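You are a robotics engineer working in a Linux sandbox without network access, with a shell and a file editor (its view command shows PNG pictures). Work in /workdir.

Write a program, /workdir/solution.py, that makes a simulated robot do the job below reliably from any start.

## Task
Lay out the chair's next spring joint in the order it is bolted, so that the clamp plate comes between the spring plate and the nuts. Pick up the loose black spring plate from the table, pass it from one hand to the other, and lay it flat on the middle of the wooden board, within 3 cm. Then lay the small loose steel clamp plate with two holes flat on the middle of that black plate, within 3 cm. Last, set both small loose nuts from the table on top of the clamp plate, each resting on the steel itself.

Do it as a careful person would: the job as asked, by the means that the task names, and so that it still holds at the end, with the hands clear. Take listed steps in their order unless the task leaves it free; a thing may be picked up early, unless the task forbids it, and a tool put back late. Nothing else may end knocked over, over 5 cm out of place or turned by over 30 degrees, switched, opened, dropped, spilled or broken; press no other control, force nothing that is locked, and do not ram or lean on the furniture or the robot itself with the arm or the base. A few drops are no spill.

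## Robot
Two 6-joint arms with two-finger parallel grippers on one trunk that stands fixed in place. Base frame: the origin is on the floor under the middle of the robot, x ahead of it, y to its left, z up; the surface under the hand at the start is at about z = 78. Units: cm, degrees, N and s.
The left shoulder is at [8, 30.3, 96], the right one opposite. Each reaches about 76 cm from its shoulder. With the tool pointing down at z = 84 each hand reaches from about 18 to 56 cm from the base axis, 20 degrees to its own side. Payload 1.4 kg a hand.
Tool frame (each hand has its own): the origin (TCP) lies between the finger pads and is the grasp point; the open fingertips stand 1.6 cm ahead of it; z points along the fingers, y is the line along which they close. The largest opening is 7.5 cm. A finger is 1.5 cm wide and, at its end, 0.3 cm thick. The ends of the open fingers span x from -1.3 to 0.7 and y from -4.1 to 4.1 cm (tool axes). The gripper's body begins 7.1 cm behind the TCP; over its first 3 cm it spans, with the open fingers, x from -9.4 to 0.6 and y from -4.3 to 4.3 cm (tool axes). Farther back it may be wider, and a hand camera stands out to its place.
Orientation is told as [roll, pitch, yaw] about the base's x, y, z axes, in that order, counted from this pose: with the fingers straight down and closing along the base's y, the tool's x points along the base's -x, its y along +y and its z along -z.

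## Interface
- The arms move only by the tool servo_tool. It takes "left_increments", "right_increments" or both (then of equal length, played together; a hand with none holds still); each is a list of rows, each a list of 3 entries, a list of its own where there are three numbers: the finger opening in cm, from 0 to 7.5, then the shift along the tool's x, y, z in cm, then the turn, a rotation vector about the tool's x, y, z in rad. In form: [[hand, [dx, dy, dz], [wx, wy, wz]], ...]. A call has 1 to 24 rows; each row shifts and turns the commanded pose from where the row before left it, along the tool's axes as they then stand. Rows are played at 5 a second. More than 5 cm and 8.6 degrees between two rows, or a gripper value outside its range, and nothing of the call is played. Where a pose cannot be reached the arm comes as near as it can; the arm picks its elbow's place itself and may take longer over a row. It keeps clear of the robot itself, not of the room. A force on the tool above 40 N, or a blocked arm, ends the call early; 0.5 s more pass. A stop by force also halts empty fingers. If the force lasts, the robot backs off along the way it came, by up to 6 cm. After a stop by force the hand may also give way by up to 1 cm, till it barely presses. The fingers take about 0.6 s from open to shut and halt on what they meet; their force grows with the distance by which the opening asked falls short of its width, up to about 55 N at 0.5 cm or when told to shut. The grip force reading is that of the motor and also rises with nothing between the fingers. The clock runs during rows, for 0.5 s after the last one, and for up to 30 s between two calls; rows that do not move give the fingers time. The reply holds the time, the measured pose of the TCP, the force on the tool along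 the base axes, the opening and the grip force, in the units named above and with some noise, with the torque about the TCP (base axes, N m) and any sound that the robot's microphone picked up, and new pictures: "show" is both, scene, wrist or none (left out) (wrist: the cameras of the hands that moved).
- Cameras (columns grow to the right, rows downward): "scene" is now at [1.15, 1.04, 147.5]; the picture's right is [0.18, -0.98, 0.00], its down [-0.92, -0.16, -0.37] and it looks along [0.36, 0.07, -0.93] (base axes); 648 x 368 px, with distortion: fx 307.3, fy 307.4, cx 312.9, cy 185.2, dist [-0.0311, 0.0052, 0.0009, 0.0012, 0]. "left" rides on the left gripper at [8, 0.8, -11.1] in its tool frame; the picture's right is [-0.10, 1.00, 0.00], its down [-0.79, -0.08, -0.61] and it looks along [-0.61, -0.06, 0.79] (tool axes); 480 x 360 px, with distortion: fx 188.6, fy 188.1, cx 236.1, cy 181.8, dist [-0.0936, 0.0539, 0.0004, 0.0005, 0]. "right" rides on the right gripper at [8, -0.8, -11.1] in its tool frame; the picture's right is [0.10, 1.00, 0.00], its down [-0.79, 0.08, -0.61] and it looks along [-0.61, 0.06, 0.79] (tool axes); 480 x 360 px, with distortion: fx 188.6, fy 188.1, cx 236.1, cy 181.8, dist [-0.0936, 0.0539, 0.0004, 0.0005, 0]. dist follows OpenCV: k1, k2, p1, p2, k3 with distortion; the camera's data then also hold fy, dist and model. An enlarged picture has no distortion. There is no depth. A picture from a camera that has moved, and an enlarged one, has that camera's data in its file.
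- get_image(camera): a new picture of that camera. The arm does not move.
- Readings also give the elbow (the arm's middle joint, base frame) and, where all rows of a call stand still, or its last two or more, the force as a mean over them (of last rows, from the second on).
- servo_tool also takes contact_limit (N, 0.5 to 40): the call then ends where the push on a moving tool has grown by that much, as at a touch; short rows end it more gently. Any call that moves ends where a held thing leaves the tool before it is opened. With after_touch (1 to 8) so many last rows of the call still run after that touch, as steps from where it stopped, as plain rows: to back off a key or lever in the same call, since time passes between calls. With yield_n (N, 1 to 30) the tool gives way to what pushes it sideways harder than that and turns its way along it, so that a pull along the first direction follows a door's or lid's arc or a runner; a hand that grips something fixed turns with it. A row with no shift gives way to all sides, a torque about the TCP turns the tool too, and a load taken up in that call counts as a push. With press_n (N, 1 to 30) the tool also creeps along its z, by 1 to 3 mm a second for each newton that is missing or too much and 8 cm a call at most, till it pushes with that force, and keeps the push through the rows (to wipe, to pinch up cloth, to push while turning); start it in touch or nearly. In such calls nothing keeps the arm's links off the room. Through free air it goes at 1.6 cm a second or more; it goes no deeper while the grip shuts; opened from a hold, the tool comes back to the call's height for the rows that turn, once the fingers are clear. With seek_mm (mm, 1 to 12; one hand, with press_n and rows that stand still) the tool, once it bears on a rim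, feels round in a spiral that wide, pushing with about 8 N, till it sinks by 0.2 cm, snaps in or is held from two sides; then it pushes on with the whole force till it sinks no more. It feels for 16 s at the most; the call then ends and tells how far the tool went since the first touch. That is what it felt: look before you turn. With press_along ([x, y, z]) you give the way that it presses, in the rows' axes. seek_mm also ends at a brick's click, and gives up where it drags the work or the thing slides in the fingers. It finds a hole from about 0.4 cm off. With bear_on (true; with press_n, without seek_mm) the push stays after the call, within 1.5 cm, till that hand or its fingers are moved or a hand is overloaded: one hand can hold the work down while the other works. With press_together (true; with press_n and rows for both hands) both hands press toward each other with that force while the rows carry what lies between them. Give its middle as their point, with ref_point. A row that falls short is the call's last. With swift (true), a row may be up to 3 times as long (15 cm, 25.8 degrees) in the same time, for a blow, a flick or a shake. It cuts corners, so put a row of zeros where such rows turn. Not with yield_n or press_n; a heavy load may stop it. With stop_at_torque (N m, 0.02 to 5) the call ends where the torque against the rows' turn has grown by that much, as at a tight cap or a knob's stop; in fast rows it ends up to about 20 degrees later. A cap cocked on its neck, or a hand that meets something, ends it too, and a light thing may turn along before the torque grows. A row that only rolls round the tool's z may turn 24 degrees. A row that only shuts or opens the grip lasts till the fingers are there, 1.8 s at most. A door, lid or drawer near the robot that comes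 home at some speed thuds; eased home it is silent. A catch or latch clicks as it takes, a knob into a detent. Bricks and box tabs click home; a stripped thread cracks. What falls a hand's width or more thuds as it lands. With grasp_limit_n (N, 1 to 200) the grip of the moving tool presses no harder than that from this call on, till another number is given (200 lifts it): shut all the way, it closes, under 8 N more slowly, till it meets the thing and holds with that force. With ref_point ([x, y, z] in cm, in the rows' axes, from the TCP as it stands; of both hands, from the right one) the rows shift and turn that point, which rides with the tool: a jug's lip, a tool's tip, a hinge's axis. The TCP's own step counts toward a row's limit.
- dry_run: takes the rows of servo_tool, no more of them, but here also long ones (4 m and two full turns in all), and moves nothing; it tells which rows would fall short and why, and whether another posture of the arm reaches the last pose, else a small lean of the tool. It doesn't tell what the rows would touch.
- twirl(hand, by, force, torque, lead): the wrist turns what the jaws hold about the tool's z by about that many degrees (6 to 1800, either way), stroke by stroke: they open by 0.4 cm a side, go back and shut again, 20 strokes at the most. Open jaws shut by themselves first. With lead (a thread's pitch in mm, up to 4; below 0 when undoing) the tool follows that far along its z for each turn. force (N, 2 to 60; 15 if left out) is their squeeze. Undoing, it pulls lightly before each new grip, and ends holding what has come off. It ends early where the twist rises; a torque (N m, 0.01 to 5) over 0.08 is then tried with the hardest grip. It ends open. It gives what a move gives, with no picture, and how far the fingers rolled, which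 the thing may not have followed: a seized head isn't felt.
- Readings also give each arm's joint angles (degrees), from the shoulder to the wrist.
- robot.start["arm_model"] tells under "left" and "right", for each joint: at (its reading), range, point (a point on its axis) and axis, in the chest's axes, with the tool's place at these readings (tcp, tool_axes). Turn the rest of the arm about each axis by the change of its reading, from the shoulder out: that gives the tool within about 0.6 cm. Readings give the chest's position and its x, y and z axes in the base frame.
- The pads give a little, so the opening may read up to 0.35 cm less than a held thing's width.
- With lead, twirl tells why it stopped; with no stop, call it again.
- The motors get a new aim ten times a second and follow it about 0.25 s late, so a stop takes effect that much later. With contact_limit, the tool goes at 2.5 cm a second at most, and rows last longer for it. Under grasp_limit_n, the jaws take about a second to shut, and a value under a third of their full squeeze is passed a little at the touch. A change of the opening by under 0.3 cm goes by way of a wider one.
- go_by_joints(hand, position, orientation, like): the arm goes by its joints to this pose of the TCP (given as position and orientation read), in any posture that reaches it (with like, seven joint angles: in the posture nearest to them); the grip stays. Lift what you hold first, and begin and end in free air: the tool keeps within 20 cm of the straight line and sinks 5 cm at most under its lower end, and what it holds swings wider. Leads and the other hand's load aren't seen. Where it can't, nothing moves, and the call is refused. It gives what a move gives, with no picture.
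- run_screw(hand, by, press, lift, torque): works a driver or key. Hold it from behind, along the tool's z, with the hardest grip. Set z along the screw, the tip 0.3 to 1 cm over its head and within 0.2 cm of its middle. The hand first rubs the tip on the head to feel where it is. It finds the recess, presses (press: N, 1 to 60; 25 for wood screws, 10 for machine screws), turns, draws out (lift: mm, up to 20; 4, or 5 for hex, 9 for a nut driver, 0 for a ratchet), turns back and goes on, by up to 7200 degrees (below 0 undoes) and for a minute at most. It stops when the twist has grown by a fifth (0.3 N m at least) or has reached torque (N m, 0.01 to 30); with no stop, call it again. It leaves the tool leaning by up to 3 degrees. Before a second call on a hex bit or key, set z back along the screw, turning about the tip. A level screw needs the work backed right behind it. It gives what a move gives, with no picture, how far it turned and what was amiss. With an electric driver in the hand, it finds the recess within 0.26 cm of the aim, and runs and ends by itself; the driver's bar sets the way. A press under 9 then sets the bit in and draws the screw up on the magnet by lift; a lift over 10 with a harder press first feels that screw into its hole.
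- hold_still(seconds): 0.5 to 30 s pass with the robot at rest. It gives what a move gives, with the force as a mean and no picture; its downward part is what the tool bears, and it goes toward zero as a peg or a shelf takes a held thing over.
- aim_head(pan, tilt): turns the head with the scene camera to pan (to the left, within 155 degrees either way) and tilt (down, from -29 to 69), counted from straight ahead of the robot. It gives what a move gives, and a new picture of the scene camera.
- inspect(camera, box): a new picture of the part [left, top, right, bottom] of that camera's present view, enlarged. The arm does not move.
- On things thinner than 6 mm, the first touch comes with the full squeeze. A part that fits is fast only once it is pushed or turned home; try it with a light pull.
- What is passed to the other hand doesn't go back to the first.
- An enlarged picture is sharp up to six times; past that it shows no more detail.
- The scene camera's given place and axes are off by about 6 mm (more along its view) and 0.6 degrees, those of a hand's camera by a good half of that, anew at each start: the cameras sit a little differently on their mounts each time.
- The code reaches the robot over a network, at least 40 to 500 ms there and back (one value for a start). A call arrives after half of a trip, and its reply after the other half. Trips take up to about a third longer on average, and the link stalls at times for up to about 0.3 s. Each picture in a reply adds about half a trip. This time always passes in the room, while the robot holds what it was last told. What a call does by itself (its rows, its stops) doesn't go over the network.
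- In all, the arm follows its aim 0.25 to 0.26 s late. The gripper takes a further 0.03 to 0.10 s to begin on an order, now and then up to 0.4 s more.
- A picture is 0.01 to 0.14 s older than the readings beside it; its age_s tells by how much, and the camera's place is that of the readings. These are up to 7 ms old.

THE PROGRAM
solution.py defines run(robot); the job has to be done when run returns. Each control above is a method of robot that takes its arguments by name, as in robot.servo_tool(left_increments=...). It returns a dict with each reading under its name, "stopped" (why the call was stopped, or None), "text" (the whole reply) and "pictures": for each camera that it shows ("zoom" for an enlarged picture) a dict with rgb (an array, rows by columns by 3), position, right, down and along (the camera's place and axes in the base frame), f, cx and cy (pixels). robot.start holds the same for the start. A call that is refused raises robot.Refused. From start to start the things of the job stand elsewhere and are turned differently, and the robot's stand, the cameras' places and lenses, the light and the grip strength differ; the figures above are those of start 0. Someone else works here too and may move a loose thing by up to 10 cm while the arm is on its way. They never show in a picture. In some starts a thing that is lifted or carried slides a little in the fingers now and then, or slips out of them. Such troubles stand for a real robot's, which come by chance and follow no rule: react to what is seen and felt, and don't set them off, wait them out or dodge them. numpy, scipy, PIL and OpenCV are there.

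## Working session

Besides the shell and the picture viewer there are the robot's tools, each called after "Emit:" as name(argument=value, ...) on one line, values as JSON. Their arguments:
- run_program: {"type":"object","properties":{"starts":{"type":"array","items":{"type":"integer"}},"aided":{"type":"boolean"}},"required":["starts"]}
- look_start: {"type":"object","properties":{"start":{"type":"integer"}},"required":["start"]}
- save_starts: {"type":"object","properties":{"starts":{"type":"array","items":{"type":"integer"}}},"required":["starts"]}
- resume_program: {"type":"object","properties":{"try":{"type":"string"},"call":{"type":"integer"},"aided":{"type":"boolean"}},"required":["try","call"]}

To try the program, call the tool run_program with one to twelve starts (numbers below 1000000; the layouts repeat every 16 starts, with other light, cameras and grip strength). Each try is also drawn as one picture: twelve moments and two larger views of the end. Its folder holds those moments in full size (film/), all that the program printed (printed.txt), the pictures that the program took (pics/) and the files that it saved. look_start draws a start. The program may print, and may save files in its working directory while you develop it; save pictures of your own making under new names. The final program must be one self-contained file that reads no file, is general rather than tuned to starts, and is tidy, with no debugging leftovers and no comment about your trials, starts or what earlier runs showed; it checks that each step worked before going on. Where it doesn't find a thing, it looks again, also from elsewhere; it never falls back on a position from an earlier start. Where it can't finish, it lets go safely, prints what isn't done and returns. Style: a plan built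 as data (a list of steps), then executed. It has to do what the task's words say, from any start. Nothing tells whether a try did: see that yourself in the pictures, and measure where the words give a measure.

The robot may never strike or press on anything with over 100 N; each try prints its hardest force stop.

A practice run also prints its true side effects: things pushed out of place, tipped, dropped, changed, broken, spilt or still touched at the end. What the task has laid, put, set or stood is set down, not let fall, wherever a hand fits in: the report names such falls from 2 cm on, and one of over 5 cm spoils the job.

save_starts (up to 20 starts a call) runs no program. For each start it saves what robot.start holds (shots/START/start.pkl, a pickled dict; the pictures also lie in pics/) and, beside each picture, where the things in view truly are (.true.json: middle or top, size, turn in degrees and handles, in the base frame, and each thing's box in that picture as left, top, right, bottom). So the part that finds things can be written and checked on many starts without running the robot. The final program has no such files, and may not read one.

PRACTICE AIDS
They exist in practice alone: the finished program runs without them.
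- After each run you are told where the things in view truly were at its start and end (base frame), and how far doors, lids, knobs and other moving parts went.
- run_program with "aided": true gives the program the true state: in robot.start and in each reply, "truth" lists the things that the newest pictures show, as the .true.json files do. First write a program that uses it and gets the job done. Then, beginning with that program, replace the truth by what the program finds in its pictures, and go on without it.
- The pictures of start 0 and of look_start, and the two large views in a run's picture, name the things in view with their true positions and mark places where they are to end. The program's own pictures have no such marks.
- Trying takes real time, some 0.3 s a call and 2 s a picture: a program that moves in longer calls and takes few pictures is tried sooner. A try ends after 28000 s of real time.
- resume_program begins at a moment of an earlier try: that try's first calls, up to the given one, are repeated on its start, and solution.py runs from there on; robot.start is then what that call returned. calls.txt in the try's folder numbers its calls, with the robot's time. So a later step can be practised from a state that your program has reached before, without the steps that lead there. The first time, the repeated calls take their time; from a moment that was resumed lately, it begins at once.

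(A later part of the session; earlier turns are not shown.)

```bash
cd /workdir && wc -l dev/*.py && sed -n 1,420p dev/main.py
```

```text
    39 dev/base.py
    10 dev/ed.py
    46 dev/hooks.py
    19 dev/kin.py
  1040 dev/main.py
  1005 dev/main_v008.py
  1053 dev/main_v010.py
    12 dev/mont.py
    18 dev/regress.py
    45 dev/replay.py
    52 dev/tex.py
    24 dev/viz.py
  3363 total
"""Lay out a chair's spring joint: board, spring plate, clamp plate, two nuts.

The scene camera maps the table and finds the parts.  The arms' readings are too
coarse for parts this small, so each hand finds its own pose by matching the
grain of the table, as its camera sees it, against that map.

Lengths are in cm, angles in degrees, and poses are 4 x 4 matrices in the base frame.
"""
import re
from contextlib import suppress
from dataclasses import dataclass, replace
from functools import partial
from itertools import dropwhile, product

import cv2
import numpy as np
from scipy import ndimage
from scipy.optimize import least_squares
from scipy.spatial.transform import Rotation


@dataclass(frozen=True)
class Kind:
    """A kind of thing.  Its own x runs along its length; it is gripped across its width."""
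    name: str
    length: float
    width: float
    height: float


BOARD = Kind("board", 20.0, 12.0, 1.8)
SPRING = Kind("spring plate", 12.3, 5.9, 0.6)
CLAMP = Kind("clamp plate", 5.8, 2.4, 0.4)
NUT = Kind("nut", 1.27, 1.1, 0.56)
CLAMP_HOLES, CLAMP_BORE, NUT_BORE = (-1.8, 1.8), 0.38, 0.29      # places along the length, and radii


@dataclass(frozen=True)
class Step:
    """Done once `count` things of kind `part` lie on `onto`, `within` cm of its middle."""
    title: str
    part: Kind
    onto: Kind
    within: float
    count: int = 1
    pass_over: bool = False


PLAN = [
    Step("pass the spring plate over and lay it on the board", SPRING, BOARD, 2.0, pass_over=True),
    Step("lay the clamp plate on the spring plate", CLAMP, SPRING, 2.0),
    Step("set the first nut on the clamp plate", NUT, CLAMP, 2.6),
    Step("set the second nut on the clamp plate", NUT, CLAMP, 2.6, count=2),
]
ATTEMPTS = 7

TABLE_Z = 78.0
CARRY_Z = TABLE_Z + 4.6      # fingertips just clear of the finished stack
UP = np.array([0.0, 0.0, 1.0])
SIDE = {"left": 1, "right": -1}
NUT_SPACING = 2.2
RELEASE = 1.2                # how far the fingers open to let a part go
HANDS_APART = 2.2            # between the grippers' bodies while both hold the spring plate


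class Setback(Exception):
    """A move or a check failed; the step begins again with a fresh look."""


class Moved(Setback):
    """A thing is no longer where it was last seen."""


# ---------------------------------------------------------------- geometry

def pose_of(axes, position):
    pose = np.eye(4)
    pose[:3, :3], pose[:3, 3] = axes, position
    return pose


def frame(position=(0, 0, 0), yaw=0.0, lean=0.0):
    """A pose heading along `yaw`; a hand with `lean` points its fingers that far forward."""
    return pose_of(Rotation.from_euler("yz", [-lean, yaw], degrees=True).as_matrix(), position)


def shifted(pose, by):
    return pose_of(pose[:3, :3], pose[:3, 3] + by)


def at_height(pose, z):
    return shifted(pose, UP * (z - pose[2, 3]))


def apply(pose, points):
    return np.asarray(points, float) @ pose[:3, :3].T + pose[:3, 3]


def turn_matrix(vector):
    return Rotation.from_rotvec(vector).as_matrix()


def turn_vector(matrix):
    return Rotation.from_matrix(matrix).as_rotvec()


def yaw_of(pose):
    return np.degrees(np.arctan2(pose[1, 0], pose[0, 0]))


def wrap(angle, period=360):
    return (angle + period / 2) % period - period / 2


def heading(yaw):
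    return np.array([np.cos(np.radians(yaw)), np.sin(np.radians(yaw)), 0.0])


@dataclass(eq=False)
class Thing:
    kind: Kind
    pose: np.ndarray

    @property
    def middle(self):
        return self.pose[:3, 3]

    @property
    def foot(self):
        return self.middle - UP * self.kind.height / 2

    @property
    def top(self):
        return self.middle + UP * self.kind.height / 2

    def gap(self, points):
        """How far points lie outside its edge as seen from above; negative inside."""
        local = apply(frame(yaw=-yaw_of(self.pose)), np.asarray(points) - self.middle)
        return np.max(np.abs(local[..., :2]) - [self.kind.length / 2, self.kind.width / 2], axis=-1)


def corners(kind):
    """The corners in the thing's own frame, those of the top face first."""
    if kind is NUT:
        chamfer = [heading(angle) * kind.width * 0.48 + UP * kind.height / 2 for angle in range(0, 360, 30)]
        return np.array(chamfer + [heading(angle) * kind.length / 2 + UP * z * kind.height
                                   for z in (0.35, -0.35) for angle in range(0, 360, 60)])
    signs = [[x, y, z] for z in (1, -1) for x, y in ((1, 1), (-1, 1), (-1, -1), (1, -1))]
    return np.multiply(signs, [kind.length, kind.width, kind.height]) / 2


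# ---------------------------------------------------------------- pictures

@dataclass(frozen=True)
class Grid:
    """A raster on a level plane: columns run along x and rows along y."""
    x: float
    y: float
    columns: int
    rows: int
    cell: float = 0.1

    def point(self, column, row, z):
        return np.array([self.x + column * self.cell, self.y + row * self.cell, z])


TABLE_GRID = Grid(0.0, -80.0, 900, 1600)


class View:
    """An enlarged, and thus undistorted, picture with the pose of its camera."""

    def __init__(self, picture):
        self.rgb = np.asarray(picture["rgb"], np.float32)
        self.lens = np.array([[picture["f"], 0, picture["cx"]], [0, picture["f"], picture["cy"]], [0, 0, 1]])
        axes = np.column_stack([picture["right"], picture["down"], picture["along"]])
        self.pose = pose_of(Rotation.from_matrix(axes).as_matrix(), picture["position"])

    def project(self, points):
        seen = apply(np.linalg.inv(self.pose), points) @ self.lens.T
        return seen[..., :2] / np.maximum(seen[..., 2:], 0.5)

    def shows(self, pixels, margin=3):
        return np.all((pixels > margin) & (pixels < np.array(self.rgb.shape[1::-1]) - 1 - margin), axis=-1)

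    def pixels_per_cm(self, points):
        return self.lens[0, 0] / np.linalg.norm(points - self.pose[:3, 3], axis=-1)

    def grid(self, z):
        """A raster over what the picture shows of the level plane at height z."""
        rows, columns, _ = self.rgb.shape
        rays = [[u, v, 1] for u in (0, columns) for v in (0, rows)] @ np.linalg.inv(self.lens).T @ self.pose[:3, :3].T
        points = (self.pose[:3, 3] + rays * (z - self.pose[2, 3]) / rays[:, 2:])[:, :2]
        return Grid(*points.min(axis=0), *np.int64(np.ptp(points, axis=0) / Grid.cell))

    def from_above(self, grid, z):
        """The picture redrawn on the level plane at height z; black where it shows nothing."""
        plane = np.column_stack([[grid.cell, 0, 0], [0, grid.cell, 0], grid.point(0, 0, z) - self.pose[:3, 3]])
        warp = self.lens @ self.pose[:3, :3].T @ plane
        image = cv2.warpPerspective(self.rgb, warp, (grid.columns, grid.rows),
                                    flags=cv2.INTER_LINEAR | cv2.WARP_INVERSE_MAP)
        rows, columns = np.ogrid[:grid.rows, :grid.columns]
        image[warp[2, 0] * columns + warp[2, 1] * rows + warp[2, 2] <= 0] = 0
        return image


OVERHEAD = View({"rgb": [], "f": 2000, "cx": 0, "cy": 0, "position": 100 * UP,
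                 "right": [1, 0, 0], "down": [0, -1, 0], "along": -UP})


def blur(image, sigma):
    return cv2.GaussianBlur(image, (0, 0), sigma)


def sample(image, pixels):
    return ndimage.map_coordinates(image, [pixels[..., 1], pixels[..., 0]], order=1, mode="nearest")


def peak_offset(before, at, after):
    return 0.5 * (after - before) / np.maximum(2 * at - before - after, 1e-9)


def warmth(rgb):
    """High for wood, middling for the table's cover and about zero for steel, in light or shade."""
    return (rgb[..., 0] - rgb[..., 2]) / (rgb.sum(axis=-1) + 10)


def contrast(rgb, kind):
    """An image in which the orange board, or else the black plate, stands out by roughly one."""
    return warmth(rgb) / 0.1 if kind is BOARD else -rgb[..., 0] / 70


def outline(view, shape, pose, per_edge=16):
    """Points along the outline of a convex shape (own frame), and their outward normals (picture)."""
    pixels = view.project(apply(pose, shape))
    depths = np.maximum(apply(np.linalg.inv(view.pose) @ pose, shape)[:, 2], 0.5)
    hull = cv2.convexHull(pixels.astype(np.float32), returnPoints=False).ravel()
    points, normals = [], []
    for a, b in zip(hull, np.roll(hull, -1)):
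        along = pixels[b] - pixels[a]
        length = np.linalg.norm(along)
        count = int(np.clip(length / 3, 1, per_edge))
        for t in (np.arange(count) + 1) / (count + 1):
            points.append(np.average(shape[[a, b]], axis=0, weights=[(1 - t) / depths[a], t / depths[b]]))
            normals.append(np.array([along[1], -along[0]]) / max(length, 1e-6))
    return np.array(points), np.array(normals)


# ---------------------------------------------------------------- finding the board and the spring plate

def nearest_edges(image, pixels, normals, reach):
    """For each pixel, how far along its normal the image falls most steeply, and if that is an edge."""
    steps = np.arange(-reach - 2, reach + 3)
    profile = sample(image, pixels[:, None] + steps[:, None] * normals[:, None])
    fall = profile[:, :-2] - profile[:, 2:]
    best = 1 + np.argmax(fall[:, 1:-1], axis=1)
    before, at, after = (fall[np.arange(len(best)), best + k] for k in (-1, 0, 1))
    return steps[best + 1] + np.clip(peak_offset(before, at, after), -1, 1), (at > 0.12) & (at >= np.maximum(before, after))


LYING = (3, 3, 1e-3, 1e-3, 1e-3, 20)          # how far a fit may shift along and turn about x, y, z
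LEVEL = (3, 3, 3, 1e-3, 1e-3, 20)
IN_THE_AIR = (3, 3, 3, 15, 15, 10)


def fit_outline(view, thing, reach, freedom):
    """Fit a thing to its outline in the picture: (share of the outline that shows, fitted thing).

    The share counts as nothing unless both an end and a side show.
    """
    image = blur(contrast(view.rgb, thing.kind), 0.8)
    shape, start, change = corners(thing.kind), thing.pose, np.zeros(6)
    scale = view.pixels_per_cm(apply(start, shape)).max()

    def changed(x):
        x = x * freedom
        return pose_of(turn_matrix(np.radians(x[3:])) @ start[:3, :3], start[:3, 3] + x[:3])

    for share in (1, 0.6, 0.3, 0.15, 0):
        points, normals = outline(view, shape, changed(change))
        pixels = view.project(apply(changed(change), points))
        offsets, found = nearest_edges(image, pixels, normals, max(2, int(max(share * reach, 0.15) * scale)))
        found &= view.shows(pixels)
        seen = pixels + offsets[:, None] * normals

        def misfit(x):
            return np.r_[np.sum((view.project(apply(changed(x), points)) - seen) * normals, axis=1) * found, x]

        change = least_squares(misfit, change, loss="cauchy", f_scale=max(0.7, max(share * reach, 0.15) * scale / 3)).x
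    found &= np.abs(misfit(change)[:-6]) < max(1.5, 0.12 * scale)
    across = (points[:, :2] / shape[0, :2]).round(3)
    edges = [[(across[:, k] == sign) & (np.abs(across[:, 1 - k]) < 1) for sign in (1, -1)] for k in (0, 1)]
    pinned = all(max(found[edge].mean() for edge in opposite) > 0.5 for opposite in edges)
    return found.mean() * pinned, Thing(thing.kind, changed(change))


def best_fit(view, guesses, reach, freedom=LYING):
    """The guess that fits the picture best, after fitting, or None if the picture shows none of them."""
    support, thing = max((fit_outline(view, guess, reach, freedom) for guess in guesses), key=lambda fit: fit[0])
    return thing if support > 0.35 else None


def find_box(views, kind, foot_z):
    """The board or plate that lies at this height, told by its colour, size and shape, or None."""
    grid, z, candidates = TABLE_GRID, foot_z + kind.height / 2, []
    area = kind.length * kind.width / grid.cell ** 2
    load = 0.55 * kind.width if kind is BOARD or foot_z > TABLE_Z else 0      # how wide a part may lie across it
    for view in views:
        rgb = view.from_above(grid, z)
        seen = ndimage.binary_erosion(rgb.any(axis=2), iterations=2)
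        image = blur(contrast(rgb, kind), 1.0)
        levels = np.linspace(*np.percentile(image[seen], [0.1, 99.9]), 26)
        image[~seen] = levels[0]
        steel = ndimage.binary_dilation(warmth(rgb) < 0.06, iterations=3)
        image = np.where(steel, cv2.morphologyEx(image, cv2.MORPH_CLOSE, np.ones([int(load / grid.cell) | 1] * 2)), image)
        for level in levels[1:-1]:
            mask = cv2.morphologyEx(np.uint8(image > level), cv2.MORPH_OPEN, np.ones((5, 5)))
            for contour in cv2.findContours(mask, cv2.RETR_LIST, cv2.CHAIN_APPROX_SIMPLE)[0]:
                filled = -cv2.contourArea(contour, oriented=True)
                if not 0.5 * area < filled < 1.6 * area:
                    continue
                hull = cv2.contourArea(cv2.convexHull(contour))
                centre, (a, b), angle = cv2.minAreaRect(contour)
                middle, yaw = grid.point(*centre, z), angle + (90 if b > a else 0)
                sight = apply(frame(yaw=-yaw), view.pose[:3, 3] - middle)
                expected = np.array([kind.length, kind.width]) + kind.height * np.abs(sight[:2]) / sight[2]
                size = (np.array([max(a, b), min(a, b)]) + 1) * grid.cell
                flaw = np.abs(size / expected - 1).sum() + (1 - hull / (a * b)) + 0.3 * (1 - filled / hull)
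                if flaw < 0.3:
                    candidates.append((flaw, view, Thing(kind, frame(middle, yaw))))
    for _, view, thing in sorted(candidates, key=lambda candidate: candidate[0])[:6]:
        thing = best_fit(view, [thing], 0.4)
        if thing:
            return thing
    return None


# ---------------------------------------------------------------- finding the clamp plate and the nuts
# Bare steel takes the colour of whatever it mirrors, so these are told by their edges alone.

def edge_directions(rgb):
    """Each pixel's edge normal as a complex number at twice its angle, near unit size on clear edges."""
    smooth = blur(np.log(rgb + 25), 0.7)
    gx, gy = (cv2.Sobel(smooth, cv2.CV_32F, *order, scale=1 / 8) for order in ((1, 0), (0, 1)))
    slope = gx + 1j * gy
    return np.sum(slope ** 2, axis=2) / (np.sum(np.abs(slope) ** 2, axis=2) + 3 * 0.025 ** 2)


def markings(view, thing, with_sides=True):
    """The edges by which a part is known, as two groups of (points in its own frame, normals in the picture)."""
    kind = thing.kind

    def trace(*shapes):
        return tuple(map(np.concatenate, zip(*(outline(view, shape, thing.pose) for shape in shapes))))

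    def circle(x, radius):
        return np.array([heading(angle) * radius + [x, 0, kind.height / 2] for angle in range(0, 360, 20)])

    if kind is NUT:
        return trace(corners(kind) if with_sides else circle(0, kind.width / 2)), trace(circle(0, NUT_BORE))
    points, normals = trace(corners(kind)[:4], corners(kind)[:8 if with_sides else 4],
                            *(circle(x, CLAMP_BORE)[::2] for x in CLAMP_HOLES))
    lengthwise = np.isclose(np.abs(points[:, 1]), kind.width / 2)
    return [(points[group], normals[group]) for group in (lengthwise, ~lengthwise)]


def match_edges(view, directions, thing, reach, turn):
    """The best match for a part within this reach and turn of a guess: (score up to one, part)."""
    steps = np.linspace(-reach, reach, 25)
    places = thing.middle + np.array([[x, y, 0] for x in steps for y in steps])
    yaws = yaw_of(thing.pose) + np.linspace(-turn, turn, 13)
    scores = np.ones((len(yaws), len(places)))
    for score, yaw in zip(scores, yaws):
        for points, normals in markings(view, Thing(thing.kind, frame(thing.middle, yaw))):
            pixels = view.project(places[:, None] + apply(frame(yaw=yaw), points))
            agreement = sample(directions, pixels) * (normals @ [1, -1j]) ** 2 * view.shows(pixels)
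            score *= np.sqrt(np.maximum(agreement.real.mean(axis=1), 0))
    scores = ndimage.gaussian_filter(scores.reshape(len(yaws), len(steps), -1), 0.6).reshape(scores.shape)
    best = np.unravel_index(np.argmax(scores), scores.shape)
    return scores[best], Thing(thing.kind, frame(places[best[1]], yaws[best[0]]))


def likely_places(view, kind, foot_z, count):
    """Where the picture's edges run most like those of this kind's top face: [(score, part)]."""
    grid = view.grid(foot_z + kind.height)
    directions = edge_directions(view.from_above(grid, foot_z + kind.height))
    half = int(0.6 * kind.length / grid.cell)
    yaws = [0] if kind is NUT else range(0, 180, 5)
    scores = np.ones((len(yaws), grid.rows, grid.columns), np.float32)
    for score, yaw in zip(scores, yaws):
        for points, normals in markings(OVERHEAD, Thing(kind, frame(yaw=yaw)), with_sides=False):
            columns, rows, _ = np.rint(apply(frame(yaw=yaw), points) / grid.cell + half).astype(int).T
            kernel = np.zeros((2 * half + 1, 2 * half + 1), complex)
            np.add.at(kernel, (rows, columns), (normals @ [1, -1j]) ** 2 / len(points))
            agreement = sum(cv2.filter2D(part(directions), -1, part(kernel)) for part in (np.real, np.imag))
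            score *= np.sqrt(np.maximum(agreement, 0))
    best = scores.max(axis=0)
    rows, columns = np.nonzero((best == ndimage.maximum_filter(best, 11)) & (best > 0.2))
    return [(value, Thing(kind, frame(grid.point(column, row, foot_z + kind.height / 2),
                                      yaws[np.argmax(scores[:, row, column])])))
            for value, column, row in sorted(zip(best[rows, columns], columns, rows), reverse=True)[:count]]


# ---------------------------------------------------------------- finding a hand

def usual_warmth(rgb):
    """The colour of the table's cover, given a picture that shows little else."""
    return np.median(warmth(rgb)[rgb.mean(axis=2) >= np.median(rgb)])


def grain(rgb, usual):
    """The fine texture of the table's cover in a top view, and where the bare cover shows."""
    light = rgb.mean(axis=2)
    bare = np.float32(ndimage.binary_erosion((np.abs(warmth(rgb) - usual) < 0.085) & (light > 35), iterations=2))

    def mean(image, sigma):
        return blur(image * bare, sigma) / (blur(bare, sigma) + 1e-4)

    light = np.log(light + 5)
    detail = mean(light, 1.2) - mean(light, 4)
```

```bash
cd /workdir && sed -n 420,760p dev/main.py
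```

```text
    detail = mean(light, 1.2) - mean(light, 4)
    return detail / np.sqrt(mean(detail ** 2, 4) + 1e-6) * bare, bare


class TableMap:
    """The table's grain as the scene camera sees it."""
    PATCH = 16
    STAGES = (40, 0.25, 10), (10, 0.12, 14), (4, 0.12, 18)      # search radius, tolerance, matches needed

    def __init__(self, views):
        usual = np.median([usual_warmth(view.rgb) for view in views])
        textures, masks = zip(*(grain(view.from_above(TABLE_GRID, TABLE_Z), usual) for view in views))
        self.texture = sum(textures) / np.maximum(sum(masks), 1)
        self.bare = sum(masks) > 0

    def bare_spot(self, near, radius):
        """The place closest to `near` with only bare table for that radius around it."""
        room = ndimage.distance_transform_edt(self.bare) * TABLE_GRID.cell
        rows, columns = np.nonzero(room[::5, ::5] >= min(radius, 0.8 * room.max()))
        spots = TABLE_GRID.point(5 * columns, 5 * rows, np.full(len(rows), TABLE_Z)).T
        return spots[np.argmin(np.linalg.norm(spots - near, axis=1))]

    def matches(self, view, usual, reach):
        """Pixels of the view, and the places on the table whose grain they show."""
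        size, half, cell = 400, self.PATCH, TABLE_GRID.cell
        centre = (view.pose[:2, 3] + 12 * view.pose[:2, 2] - [TABLE_GRID.x, TABLE_GRID.y]) / cell
        left, top = np.int64(centre) - size // 2
        grid = Grid(*TABLE_GRID.point(left, top, 0)[:2], size, size)
        texture, bare = grain(view.from_above(grid, TABLE_Z), usual)
        pixels, places = [], []
        for row in range(half, size - half, half):
            for column in range(half, size - half, half):
                patch = np.s_[row - half:row + half + 1, column - half:column + half + 1]
                point = grid.point(column, row, TABLE_Z)
                sight = view.pose[:3, 3] - point
                y, x, span = top + row - half - reach, left + column - half - reach, 2 * (half + reach) + 1
                around = self.texture[y:y + span, x:x + span]
                if bare[patch].mean() < 0.75 or sight[2] < 0.2 * np.linalg.norm(sight) or around.shape != (span, span):
                    continue
                score = cv2.matchTemplate(around, texture[patch], cv2.TM_CCORR) / texture[patch].size
                _, best, _, (u, v) = cv2.minMaxLoc(score)
                if best > 0.3 and 0 < u < 2 * reach and 0 < v < 2 * reach:
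                    found = u + peak_offset(*score[v, u - 1:u + 2]), v + peak_offset(*score[v - 1:v + 2, u])
                    pixels.append(view.project(point))
                    places.append(grid.point(column + found[0] - reach, row + found[1] - reach, TABLE_Z))
        return np.array(pixels), np.array(places)

    def register(self, view, usual):
        """Correct the pose of a hand camera's view; tells whether that worked."""
        guess = view.pose
        for nudge in (0, 0.7, -0.7, 1.4, -1.4):
            view.pose = shifted(guess, UP * nudge)
            if all(self.refine(view, usual, guess, *stage) for stage in self.STAGES):
                return True
        view.pose = guess
        return False

    def refine(self, view, usual, guess, reach, tolerance, needed):
        pixels, places = self.matches(view, usual, reach)
        if len(pixels) < needed:
            return False
        agree = cv2.findHomography(pixels, places[:, :2], cv2.RANSAC, tolerance, maxIters=5000)[1].ravel() > 0
        if agree.sum() < needed:
            return False

        def misfit(x):
            view.pose = pose_of(turn_matrix(x[3:] * 0.05) @ guess[:3, :3], guess[:3, 3] + x[:3])
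            return np.r_[(view.project(places[agree]) - pixels[agree]).ravel(), x]

        return np.median(np.abs(misfit(least_squares(misfit, np.zeros(6), loss="soft_l1").x))) < 4 * tolerance


def find_fingertips(view, opening):
    """The point midway between the fingertips in the camera's own frame, or None."""
    light = blur(view.rgb[..., 0], 0.8)
    rows, columns = light.shape
    level = (np.percentile(light, 3) + np.median(light[:rows // 2])) / 2
    labels = ndimage.label(ndimage.binary_opening(light < level))[0]
    sights = []
    for bottom in (labels[-3, :columns // 2], labels[-3, columns // 2:]):
        if not bottom.any():
            return None
        v, u = np.nonzero(labels == np.bincount(bottom[bottom > 0]).argmax())
        tip = u[v <= v.min() + 0.006 * view.lens[0, 0]].mean(), v.min() - 0.5, 1
        sights.append(np.linalg.solve(view.lens, tip))
    return np.mean(sights, axis=0) * (opening + 0.37) / max(np.linalg.norm(sights[0] - sights[1]), 1e-6)


# ---------------------------------------------------------------- moving a hand

TOOL_FROM_TIPS = pose_of(np.diag([-1, 1, -1]), [0.55, 0, 1.55])
TIPS_FROM_TOOL = np.linalg.inv(TOOL_FROM_TIPS)
FREE, CARRY, CAREFUL, TOUCH = (3.0, 7.0), (1.5, 4.0), (0.6, 2.0), (0.25, 1.0)      # cm and degrees a row


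class Hand:
    """One arm.  Its poses are those of the fingertips' leading corner, midway between the fingers."""
    BULGE = (9.95, 0, 8.65)      # the corner of the gripper's body that stands out ahead of the fingers
    WRIST = (5.0, 0, 22.5)

    def __init__(self, robot, name):
        self.robot, self.name, self.side = robot, name, SIDE[name]
        chest = pose_of(np.transpose(robot.start["chest axes"]), robot.start["chest position"])
        self.shoulder = apply(chest, robot.start["arm_model"][name]["point"][0])
        self.twist, self.offset = np.eye(3), np.zeros(3)      # the true pose less the read one
        self.last_fix = np.zeros(3)                           # where these were learnt; they hold nearby
        self.lag = np.zeros(3)                                # what load and joint friction hold back
        self.opening = 7.5
        self.note(robot.start)
        self.aim = self.read
        self.mount = np.linalg.inv(self.read) @ View(robot.start["pictures"][name]).pose
        self.table_warmth, self.calibrated = None, False

    def note(self, reply):
        axes = Rotation.from_euler("xyz", reply[self.name + "_orientation"], degrees=True).as_matrix()
        self.read = pose_of(axes @ TOOL_FROM_TIPS[:3, :3], reply[self.name + "_position"]) @ TIPS_FROM_TOOL
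        self.width = reply[self.name + "_gripper_width"]

    @property
    def pose(self):
        return pose_of(self.twist @ self.read[:3, :3], self.read[:3, 3] + self.offset)

    @property
    def position(self):
        return self.pose[:3, 3]

    def wrist_motor(self, pose):
        """Where the wrist's motor, the part of the arm that stands out farthest, is at this pose."""
        wrist = apply(pose, self.WRIST)
        axis = np.cross(np.cross(UP, wrist - self.shoulder), pose[:3, 2])
        return wrist + 8 * axis / np.linalg.norm(axis)

    def holds(self, kind):
        return self.opening < kind.width and -0.5 < self.width - kind.width < 0.3

    def as_read(self, pose):
        return pose_of(self.twist.T @ pose[:3, :3], pose[:3, 3] - self.offset)

    def rows(self, aims):
        """The servo rows that lead from the present aim through these."""
        tools = [aim @ TOOL_FROM_TIPS for aim in [self.aim] + aims]
        steps = [np.linalg.inv(a) @ b for a, b in zip(tools, tools[1:])]
        return [[self.opening, step[:3, 3].tolist(), turn_vector(step[:3, :3]).tolist()] for step in steps]

    def reaches(self, pose):
        """Whether the arm can come down on this pose, with some room to spare."""
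        way = [at_height(pose, CARRY_Z)] + [shifted(pose, heading(angle) - UP * 0.6) for angle in (0, 90, 180, 270)]
        rows = self.rows([self.as_read(place) for place in way])
        return "fall short" not in self.robot.dry_run(**{self.name + "_increments": rows})["text"]

    def play(self, rows):
        for first in range(0, len(rows), 24):
            reply = self.robot.servo_tool(**{self.name + "_increments": rows[first:first + 24]})
            self.note(reply)
            short = max(map(float, re.findall(r"short by ([\d.]+) cm", reply["text"])), default=0)
            if reply["stopped"] or short > 0.3:
                self.aim, self.lag = self.read, np.zeros(3)
                raise Setback(f"the {self.name} arm stopped: {reply['stopped'] or 'out of reach'}")

    def go(self, target, pace):
        """Move the fingertips straight to a pose.  Slow moves make up for the last one's lag."""
        start, end = self.aim, shifted(self.as_read(target), self.lag * (pace in (CAREFUL, TOUCH)))
        way, turn = end[:3, 3] - start[:3, 3], turn_vector(start[:3, :3].T @ end[:3, :3])
        count = 1 + int(max(np.linalg.norm(way) / pace[0], np.degrees(np.linalg.norm(turn)) / pace[1]))
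        rows = self.rows([pose_of(start[:3, :3] @ turn_matrix(t * turn), start[:3, 3] + t * way)
                          for t in np.r_[np.linspace(0, 1, count + 1)[1:], 1]])
        self.aim = end
        self.play(rows)
        if pace is FREE and np.linalg.norm(end[:3, 3] - self.read[:3, 3]) > 0.9:
            self.aim = self.read      # more than friction explains: a stop has shifted the arm's own aim
        self.lag = np.clip(self.aim[:3, 3] - self.read[:3, 3], -1.2, 1.2)

    def set_opening(self, opening, stages=1):
        openings = np.linspace(self.width, opening, stages + 1)[1:].clip(0, 7.5).tolist() + [opening]
        self.opening = opening
        self.play([[value, [0, 0, 0], [0, 0, 0]] for value in openings])

    def picture(self, box):
        return View(self.robot.inspect(camera=self.name, box=box)["pictures"]["zoom"])

    def look(self, table):
        """Take a picture and learn from it where the hand truly is."""
        view = self.picture([70, 0, 410, 255])
        view.pose = self.pose @ self.mount
        if table.register(view, self.table_warmth):
            true = view.pose @ np.linalg.inv(self.mount)
            self.twist, self.offset = true[:3, :3] @ self.read[:3, :3].T, true[:3, 3] - self.read[:3, 3]
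            self.last_fix = self.position
        elif np.linalg.norm(self.position - self.last_fix) > 7:
            raise Setback(f"the {self.name} camera doesn't recognise the table")
        return view

    def look_closely(self):
        view = self.picture([160, 70, 320, 190])
        view.pose = self.pose @ self.mount
        return view

    def calibrate(self):
        """With the open fingers over bare table, learn the table's colour and how the camera sits on its mount."""
        view = self.picture([150, 75, 330, 210])
        self.table_warmth = usual_warmth(view.rgb)
        tips = find_fingertips(view, self.width)
        if tips is not None and np.linalg.norm(apply(self.mount, tips)) < 1.5:
            self.mount = shifted(self.mount, -apply(self.mount, tips))
            self.calibrated = True


# ---------------------------------------------------------------- looking over the table

@dataclass(frozen=True)
class Vantage:
    """Where the head looks, where the left hand waits (the right mirrors it), and what is searched."""
    pan: float
    tilt: float
    park: tuple
    x_span: tuple
    y_spans: tuple


VANTAGES = [
    Vantage(0, 60, (24, 47, 94), (24, 66), ((-8, 46), (-30, 24), (-58, -4))),
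    Vantage(6, 54, (18, 54, 96), (20, 76), ((12, 62), (-14, 36), (-40, 10), (-66, -16))),
    Vantage(-6, 66, (20, 40, 102), (20, 58), ((10, 50), (-14, 26), (-38, 2), (-62, -22))),
]
NUT_SCORE = 0.5


class Scene:
    """What the scene camera shows: the table's map, the loose parts and the stack so far."""

    def __init__(self, robot):
        self.robot, self.vantage, self.camera = robot, None, None
        self.height_error = None
        self.headroom_x = None      # the chair hangs over the table just beyond where the board first lies
        self.table, self.things, self.nuts = None, {}, []

    def enlarge(self, low, high):
        """An enlarged picture of the level area between two corners."""
        area = np.array([[x, y, low[2]] for x in (low[0], high[0]) for y in (low[1], high[1])])
        pixels = np.clip(self.camera.project(area), 0, self.camera.rgb.shape[1::-1])
        box = [int(value) for value in (*pixels.min(axis=0), *pixels.max(axis=0))]
        view = View(self.robot.inspect(camera="scene", box=box)["pictures"]["zoom"])
        view.pose[2, 3] -= self.height_error or 0
        return view

    def survey(self, vantage, keep_map=False):
        if vantage is not self.vantage:
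            self.vantage = vantage
            self.camera = View(self.robot.aim_head(pan=vantage.pan, tilt=vantage.tilt)["pictures"]["scene"])
        near, far = vantage.x_span
        views = [self.enlarge((near, right, TABLE_Z), (far, left, TABLE_Z)) for right, left in vantage.y_spans]
        if self.height_error is None:
            self.gauge_height(views)
        if not keep_map:
            self.table = TableMap(views)
        board = find_box(views, BOARD, TABLE_Z)
        self.things = {BOARD: board}
        if board and self.headroom_x is None:
            self.headroom_x = board.middle[0] + 2.5
        close = [self.enlarge(board.top - [7, 11, 0], board.top + [7, 11, 0])] if board else []
        for kind in (SPRING, CLAMP):
            self.things[kind] = self.find_on_stack(close, kind) or find_box(views, kind, TABLE_Z)
        self.nuts = self.find_nuts(views, close)

    def gauge_height(self, views):
        """Correct the camera's height over the table by how large the board looks."""
        board = find_box(views, BOARD, TABLE_Z)
        whole = [view for view in views if board and view.shows(view.project(apply(board.pose, corners(BOARD)))).all()]
        heights = [fit.foot[2] for fit in (best_fit(view, [board], 0.3, LEVEL) for view in whole) if fit]
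        if heights:
            self.height_error = np.mean(heights) - TABLE_Z
            for view in views:
                view.pose[2, 3] -= self.height_error

    def flat_things(self):
        """The board and plates that were found, the uppermost first."""
        return sorted(filter(None, self.things.values()), key=lambda thing: -thing.top[2])

    def surface_z(self, point):
        return next((thing.top[2] for thing in self.flat_things() if thing.gap(point) < 0), TABLE_Z)

    def find_on_stack(self, views, kind):
        for support in self.flat_things():
            thing = find_box(views, kind, support.top[2])
            if thing and support.gap(thing.middle) < 0:
                return thing
        return None

    def find_nuts(self, views, close):
        """Up to two nuts, on the stack or on the table."""
        nuts, close = [], [(view, edge_directions(view.rgb)) for view in close]
        places = [place for view, directions in close for thing in self.flat_things()
                  for place in ring_shapes(view, directions, thing) if self.surface_z(place) == thing.top[2]]
        places += [place for _, place in grey_specks(views) if self.surface_z(place) == TABLE_Z]
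        for place in places:
            if len(nuts) == 2 or any(np.linalg.norm((nut.middle - place)[:2]) < 0.9 for nut in nuts):
                continue
            showing = [pair for pair in close if pair[0].shows(pair[0].project(place), 30)]
            if not showing and len(close) < 7:
                view = self.enlarge(place - [7, 11, 0], place + [7, 11, 0])
                showing = [(view, edge_directions(view.rgb))]
                close += showing
            score, nut = match_nut(*showing[0], place, 0.36) if showing else (0, None)
            if score > NUT_SCORE:
                nuts.append(nut)
        return nuts

    def all_of(self, kind):
        return self.nuts if kind is NUT else list(filter(None, [self.things.get(kind)]))

    def laid(self, step):
        """The step's parts that lie where it wants them."""
        base = self.things.get(step.onto)
        return [thing for thing in self.all_of(step.part)
                if base and abs(thing.foot[2] - base.top[2]) < 0.05 and base.gap(thing.middle) < -0.3
                and np.linalg.norm(thing.foot - base.top) < step.within]

    def loose(self, step):
        return [thing for thing in self.all_of(step.part) if thing not in self.laid(step)]

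    def done(self, step):
        return len(self.laid(step)) >= step.count


# ---------------------------------------------------------------- doing the steps

@dataclass(frozen=True)
class Grasp:
    """A hand turned by `turn` against the part, leaning by `lean`, and `behind` cm short of its middle."""
    hand: Hand
    turn: float
    lean: float
    behind: float

    def at(self, foot, yaw):
        """The fingertips' pose with the part standing on `foot` and heading along `yaw`."""
        return frame(foot - self.behind * heading(yaw + self.turn), yaw + self.turn, self.lean)

    def on(self, thing):
        return self.at(thing.foot, yaw_of(thing.pose))
```

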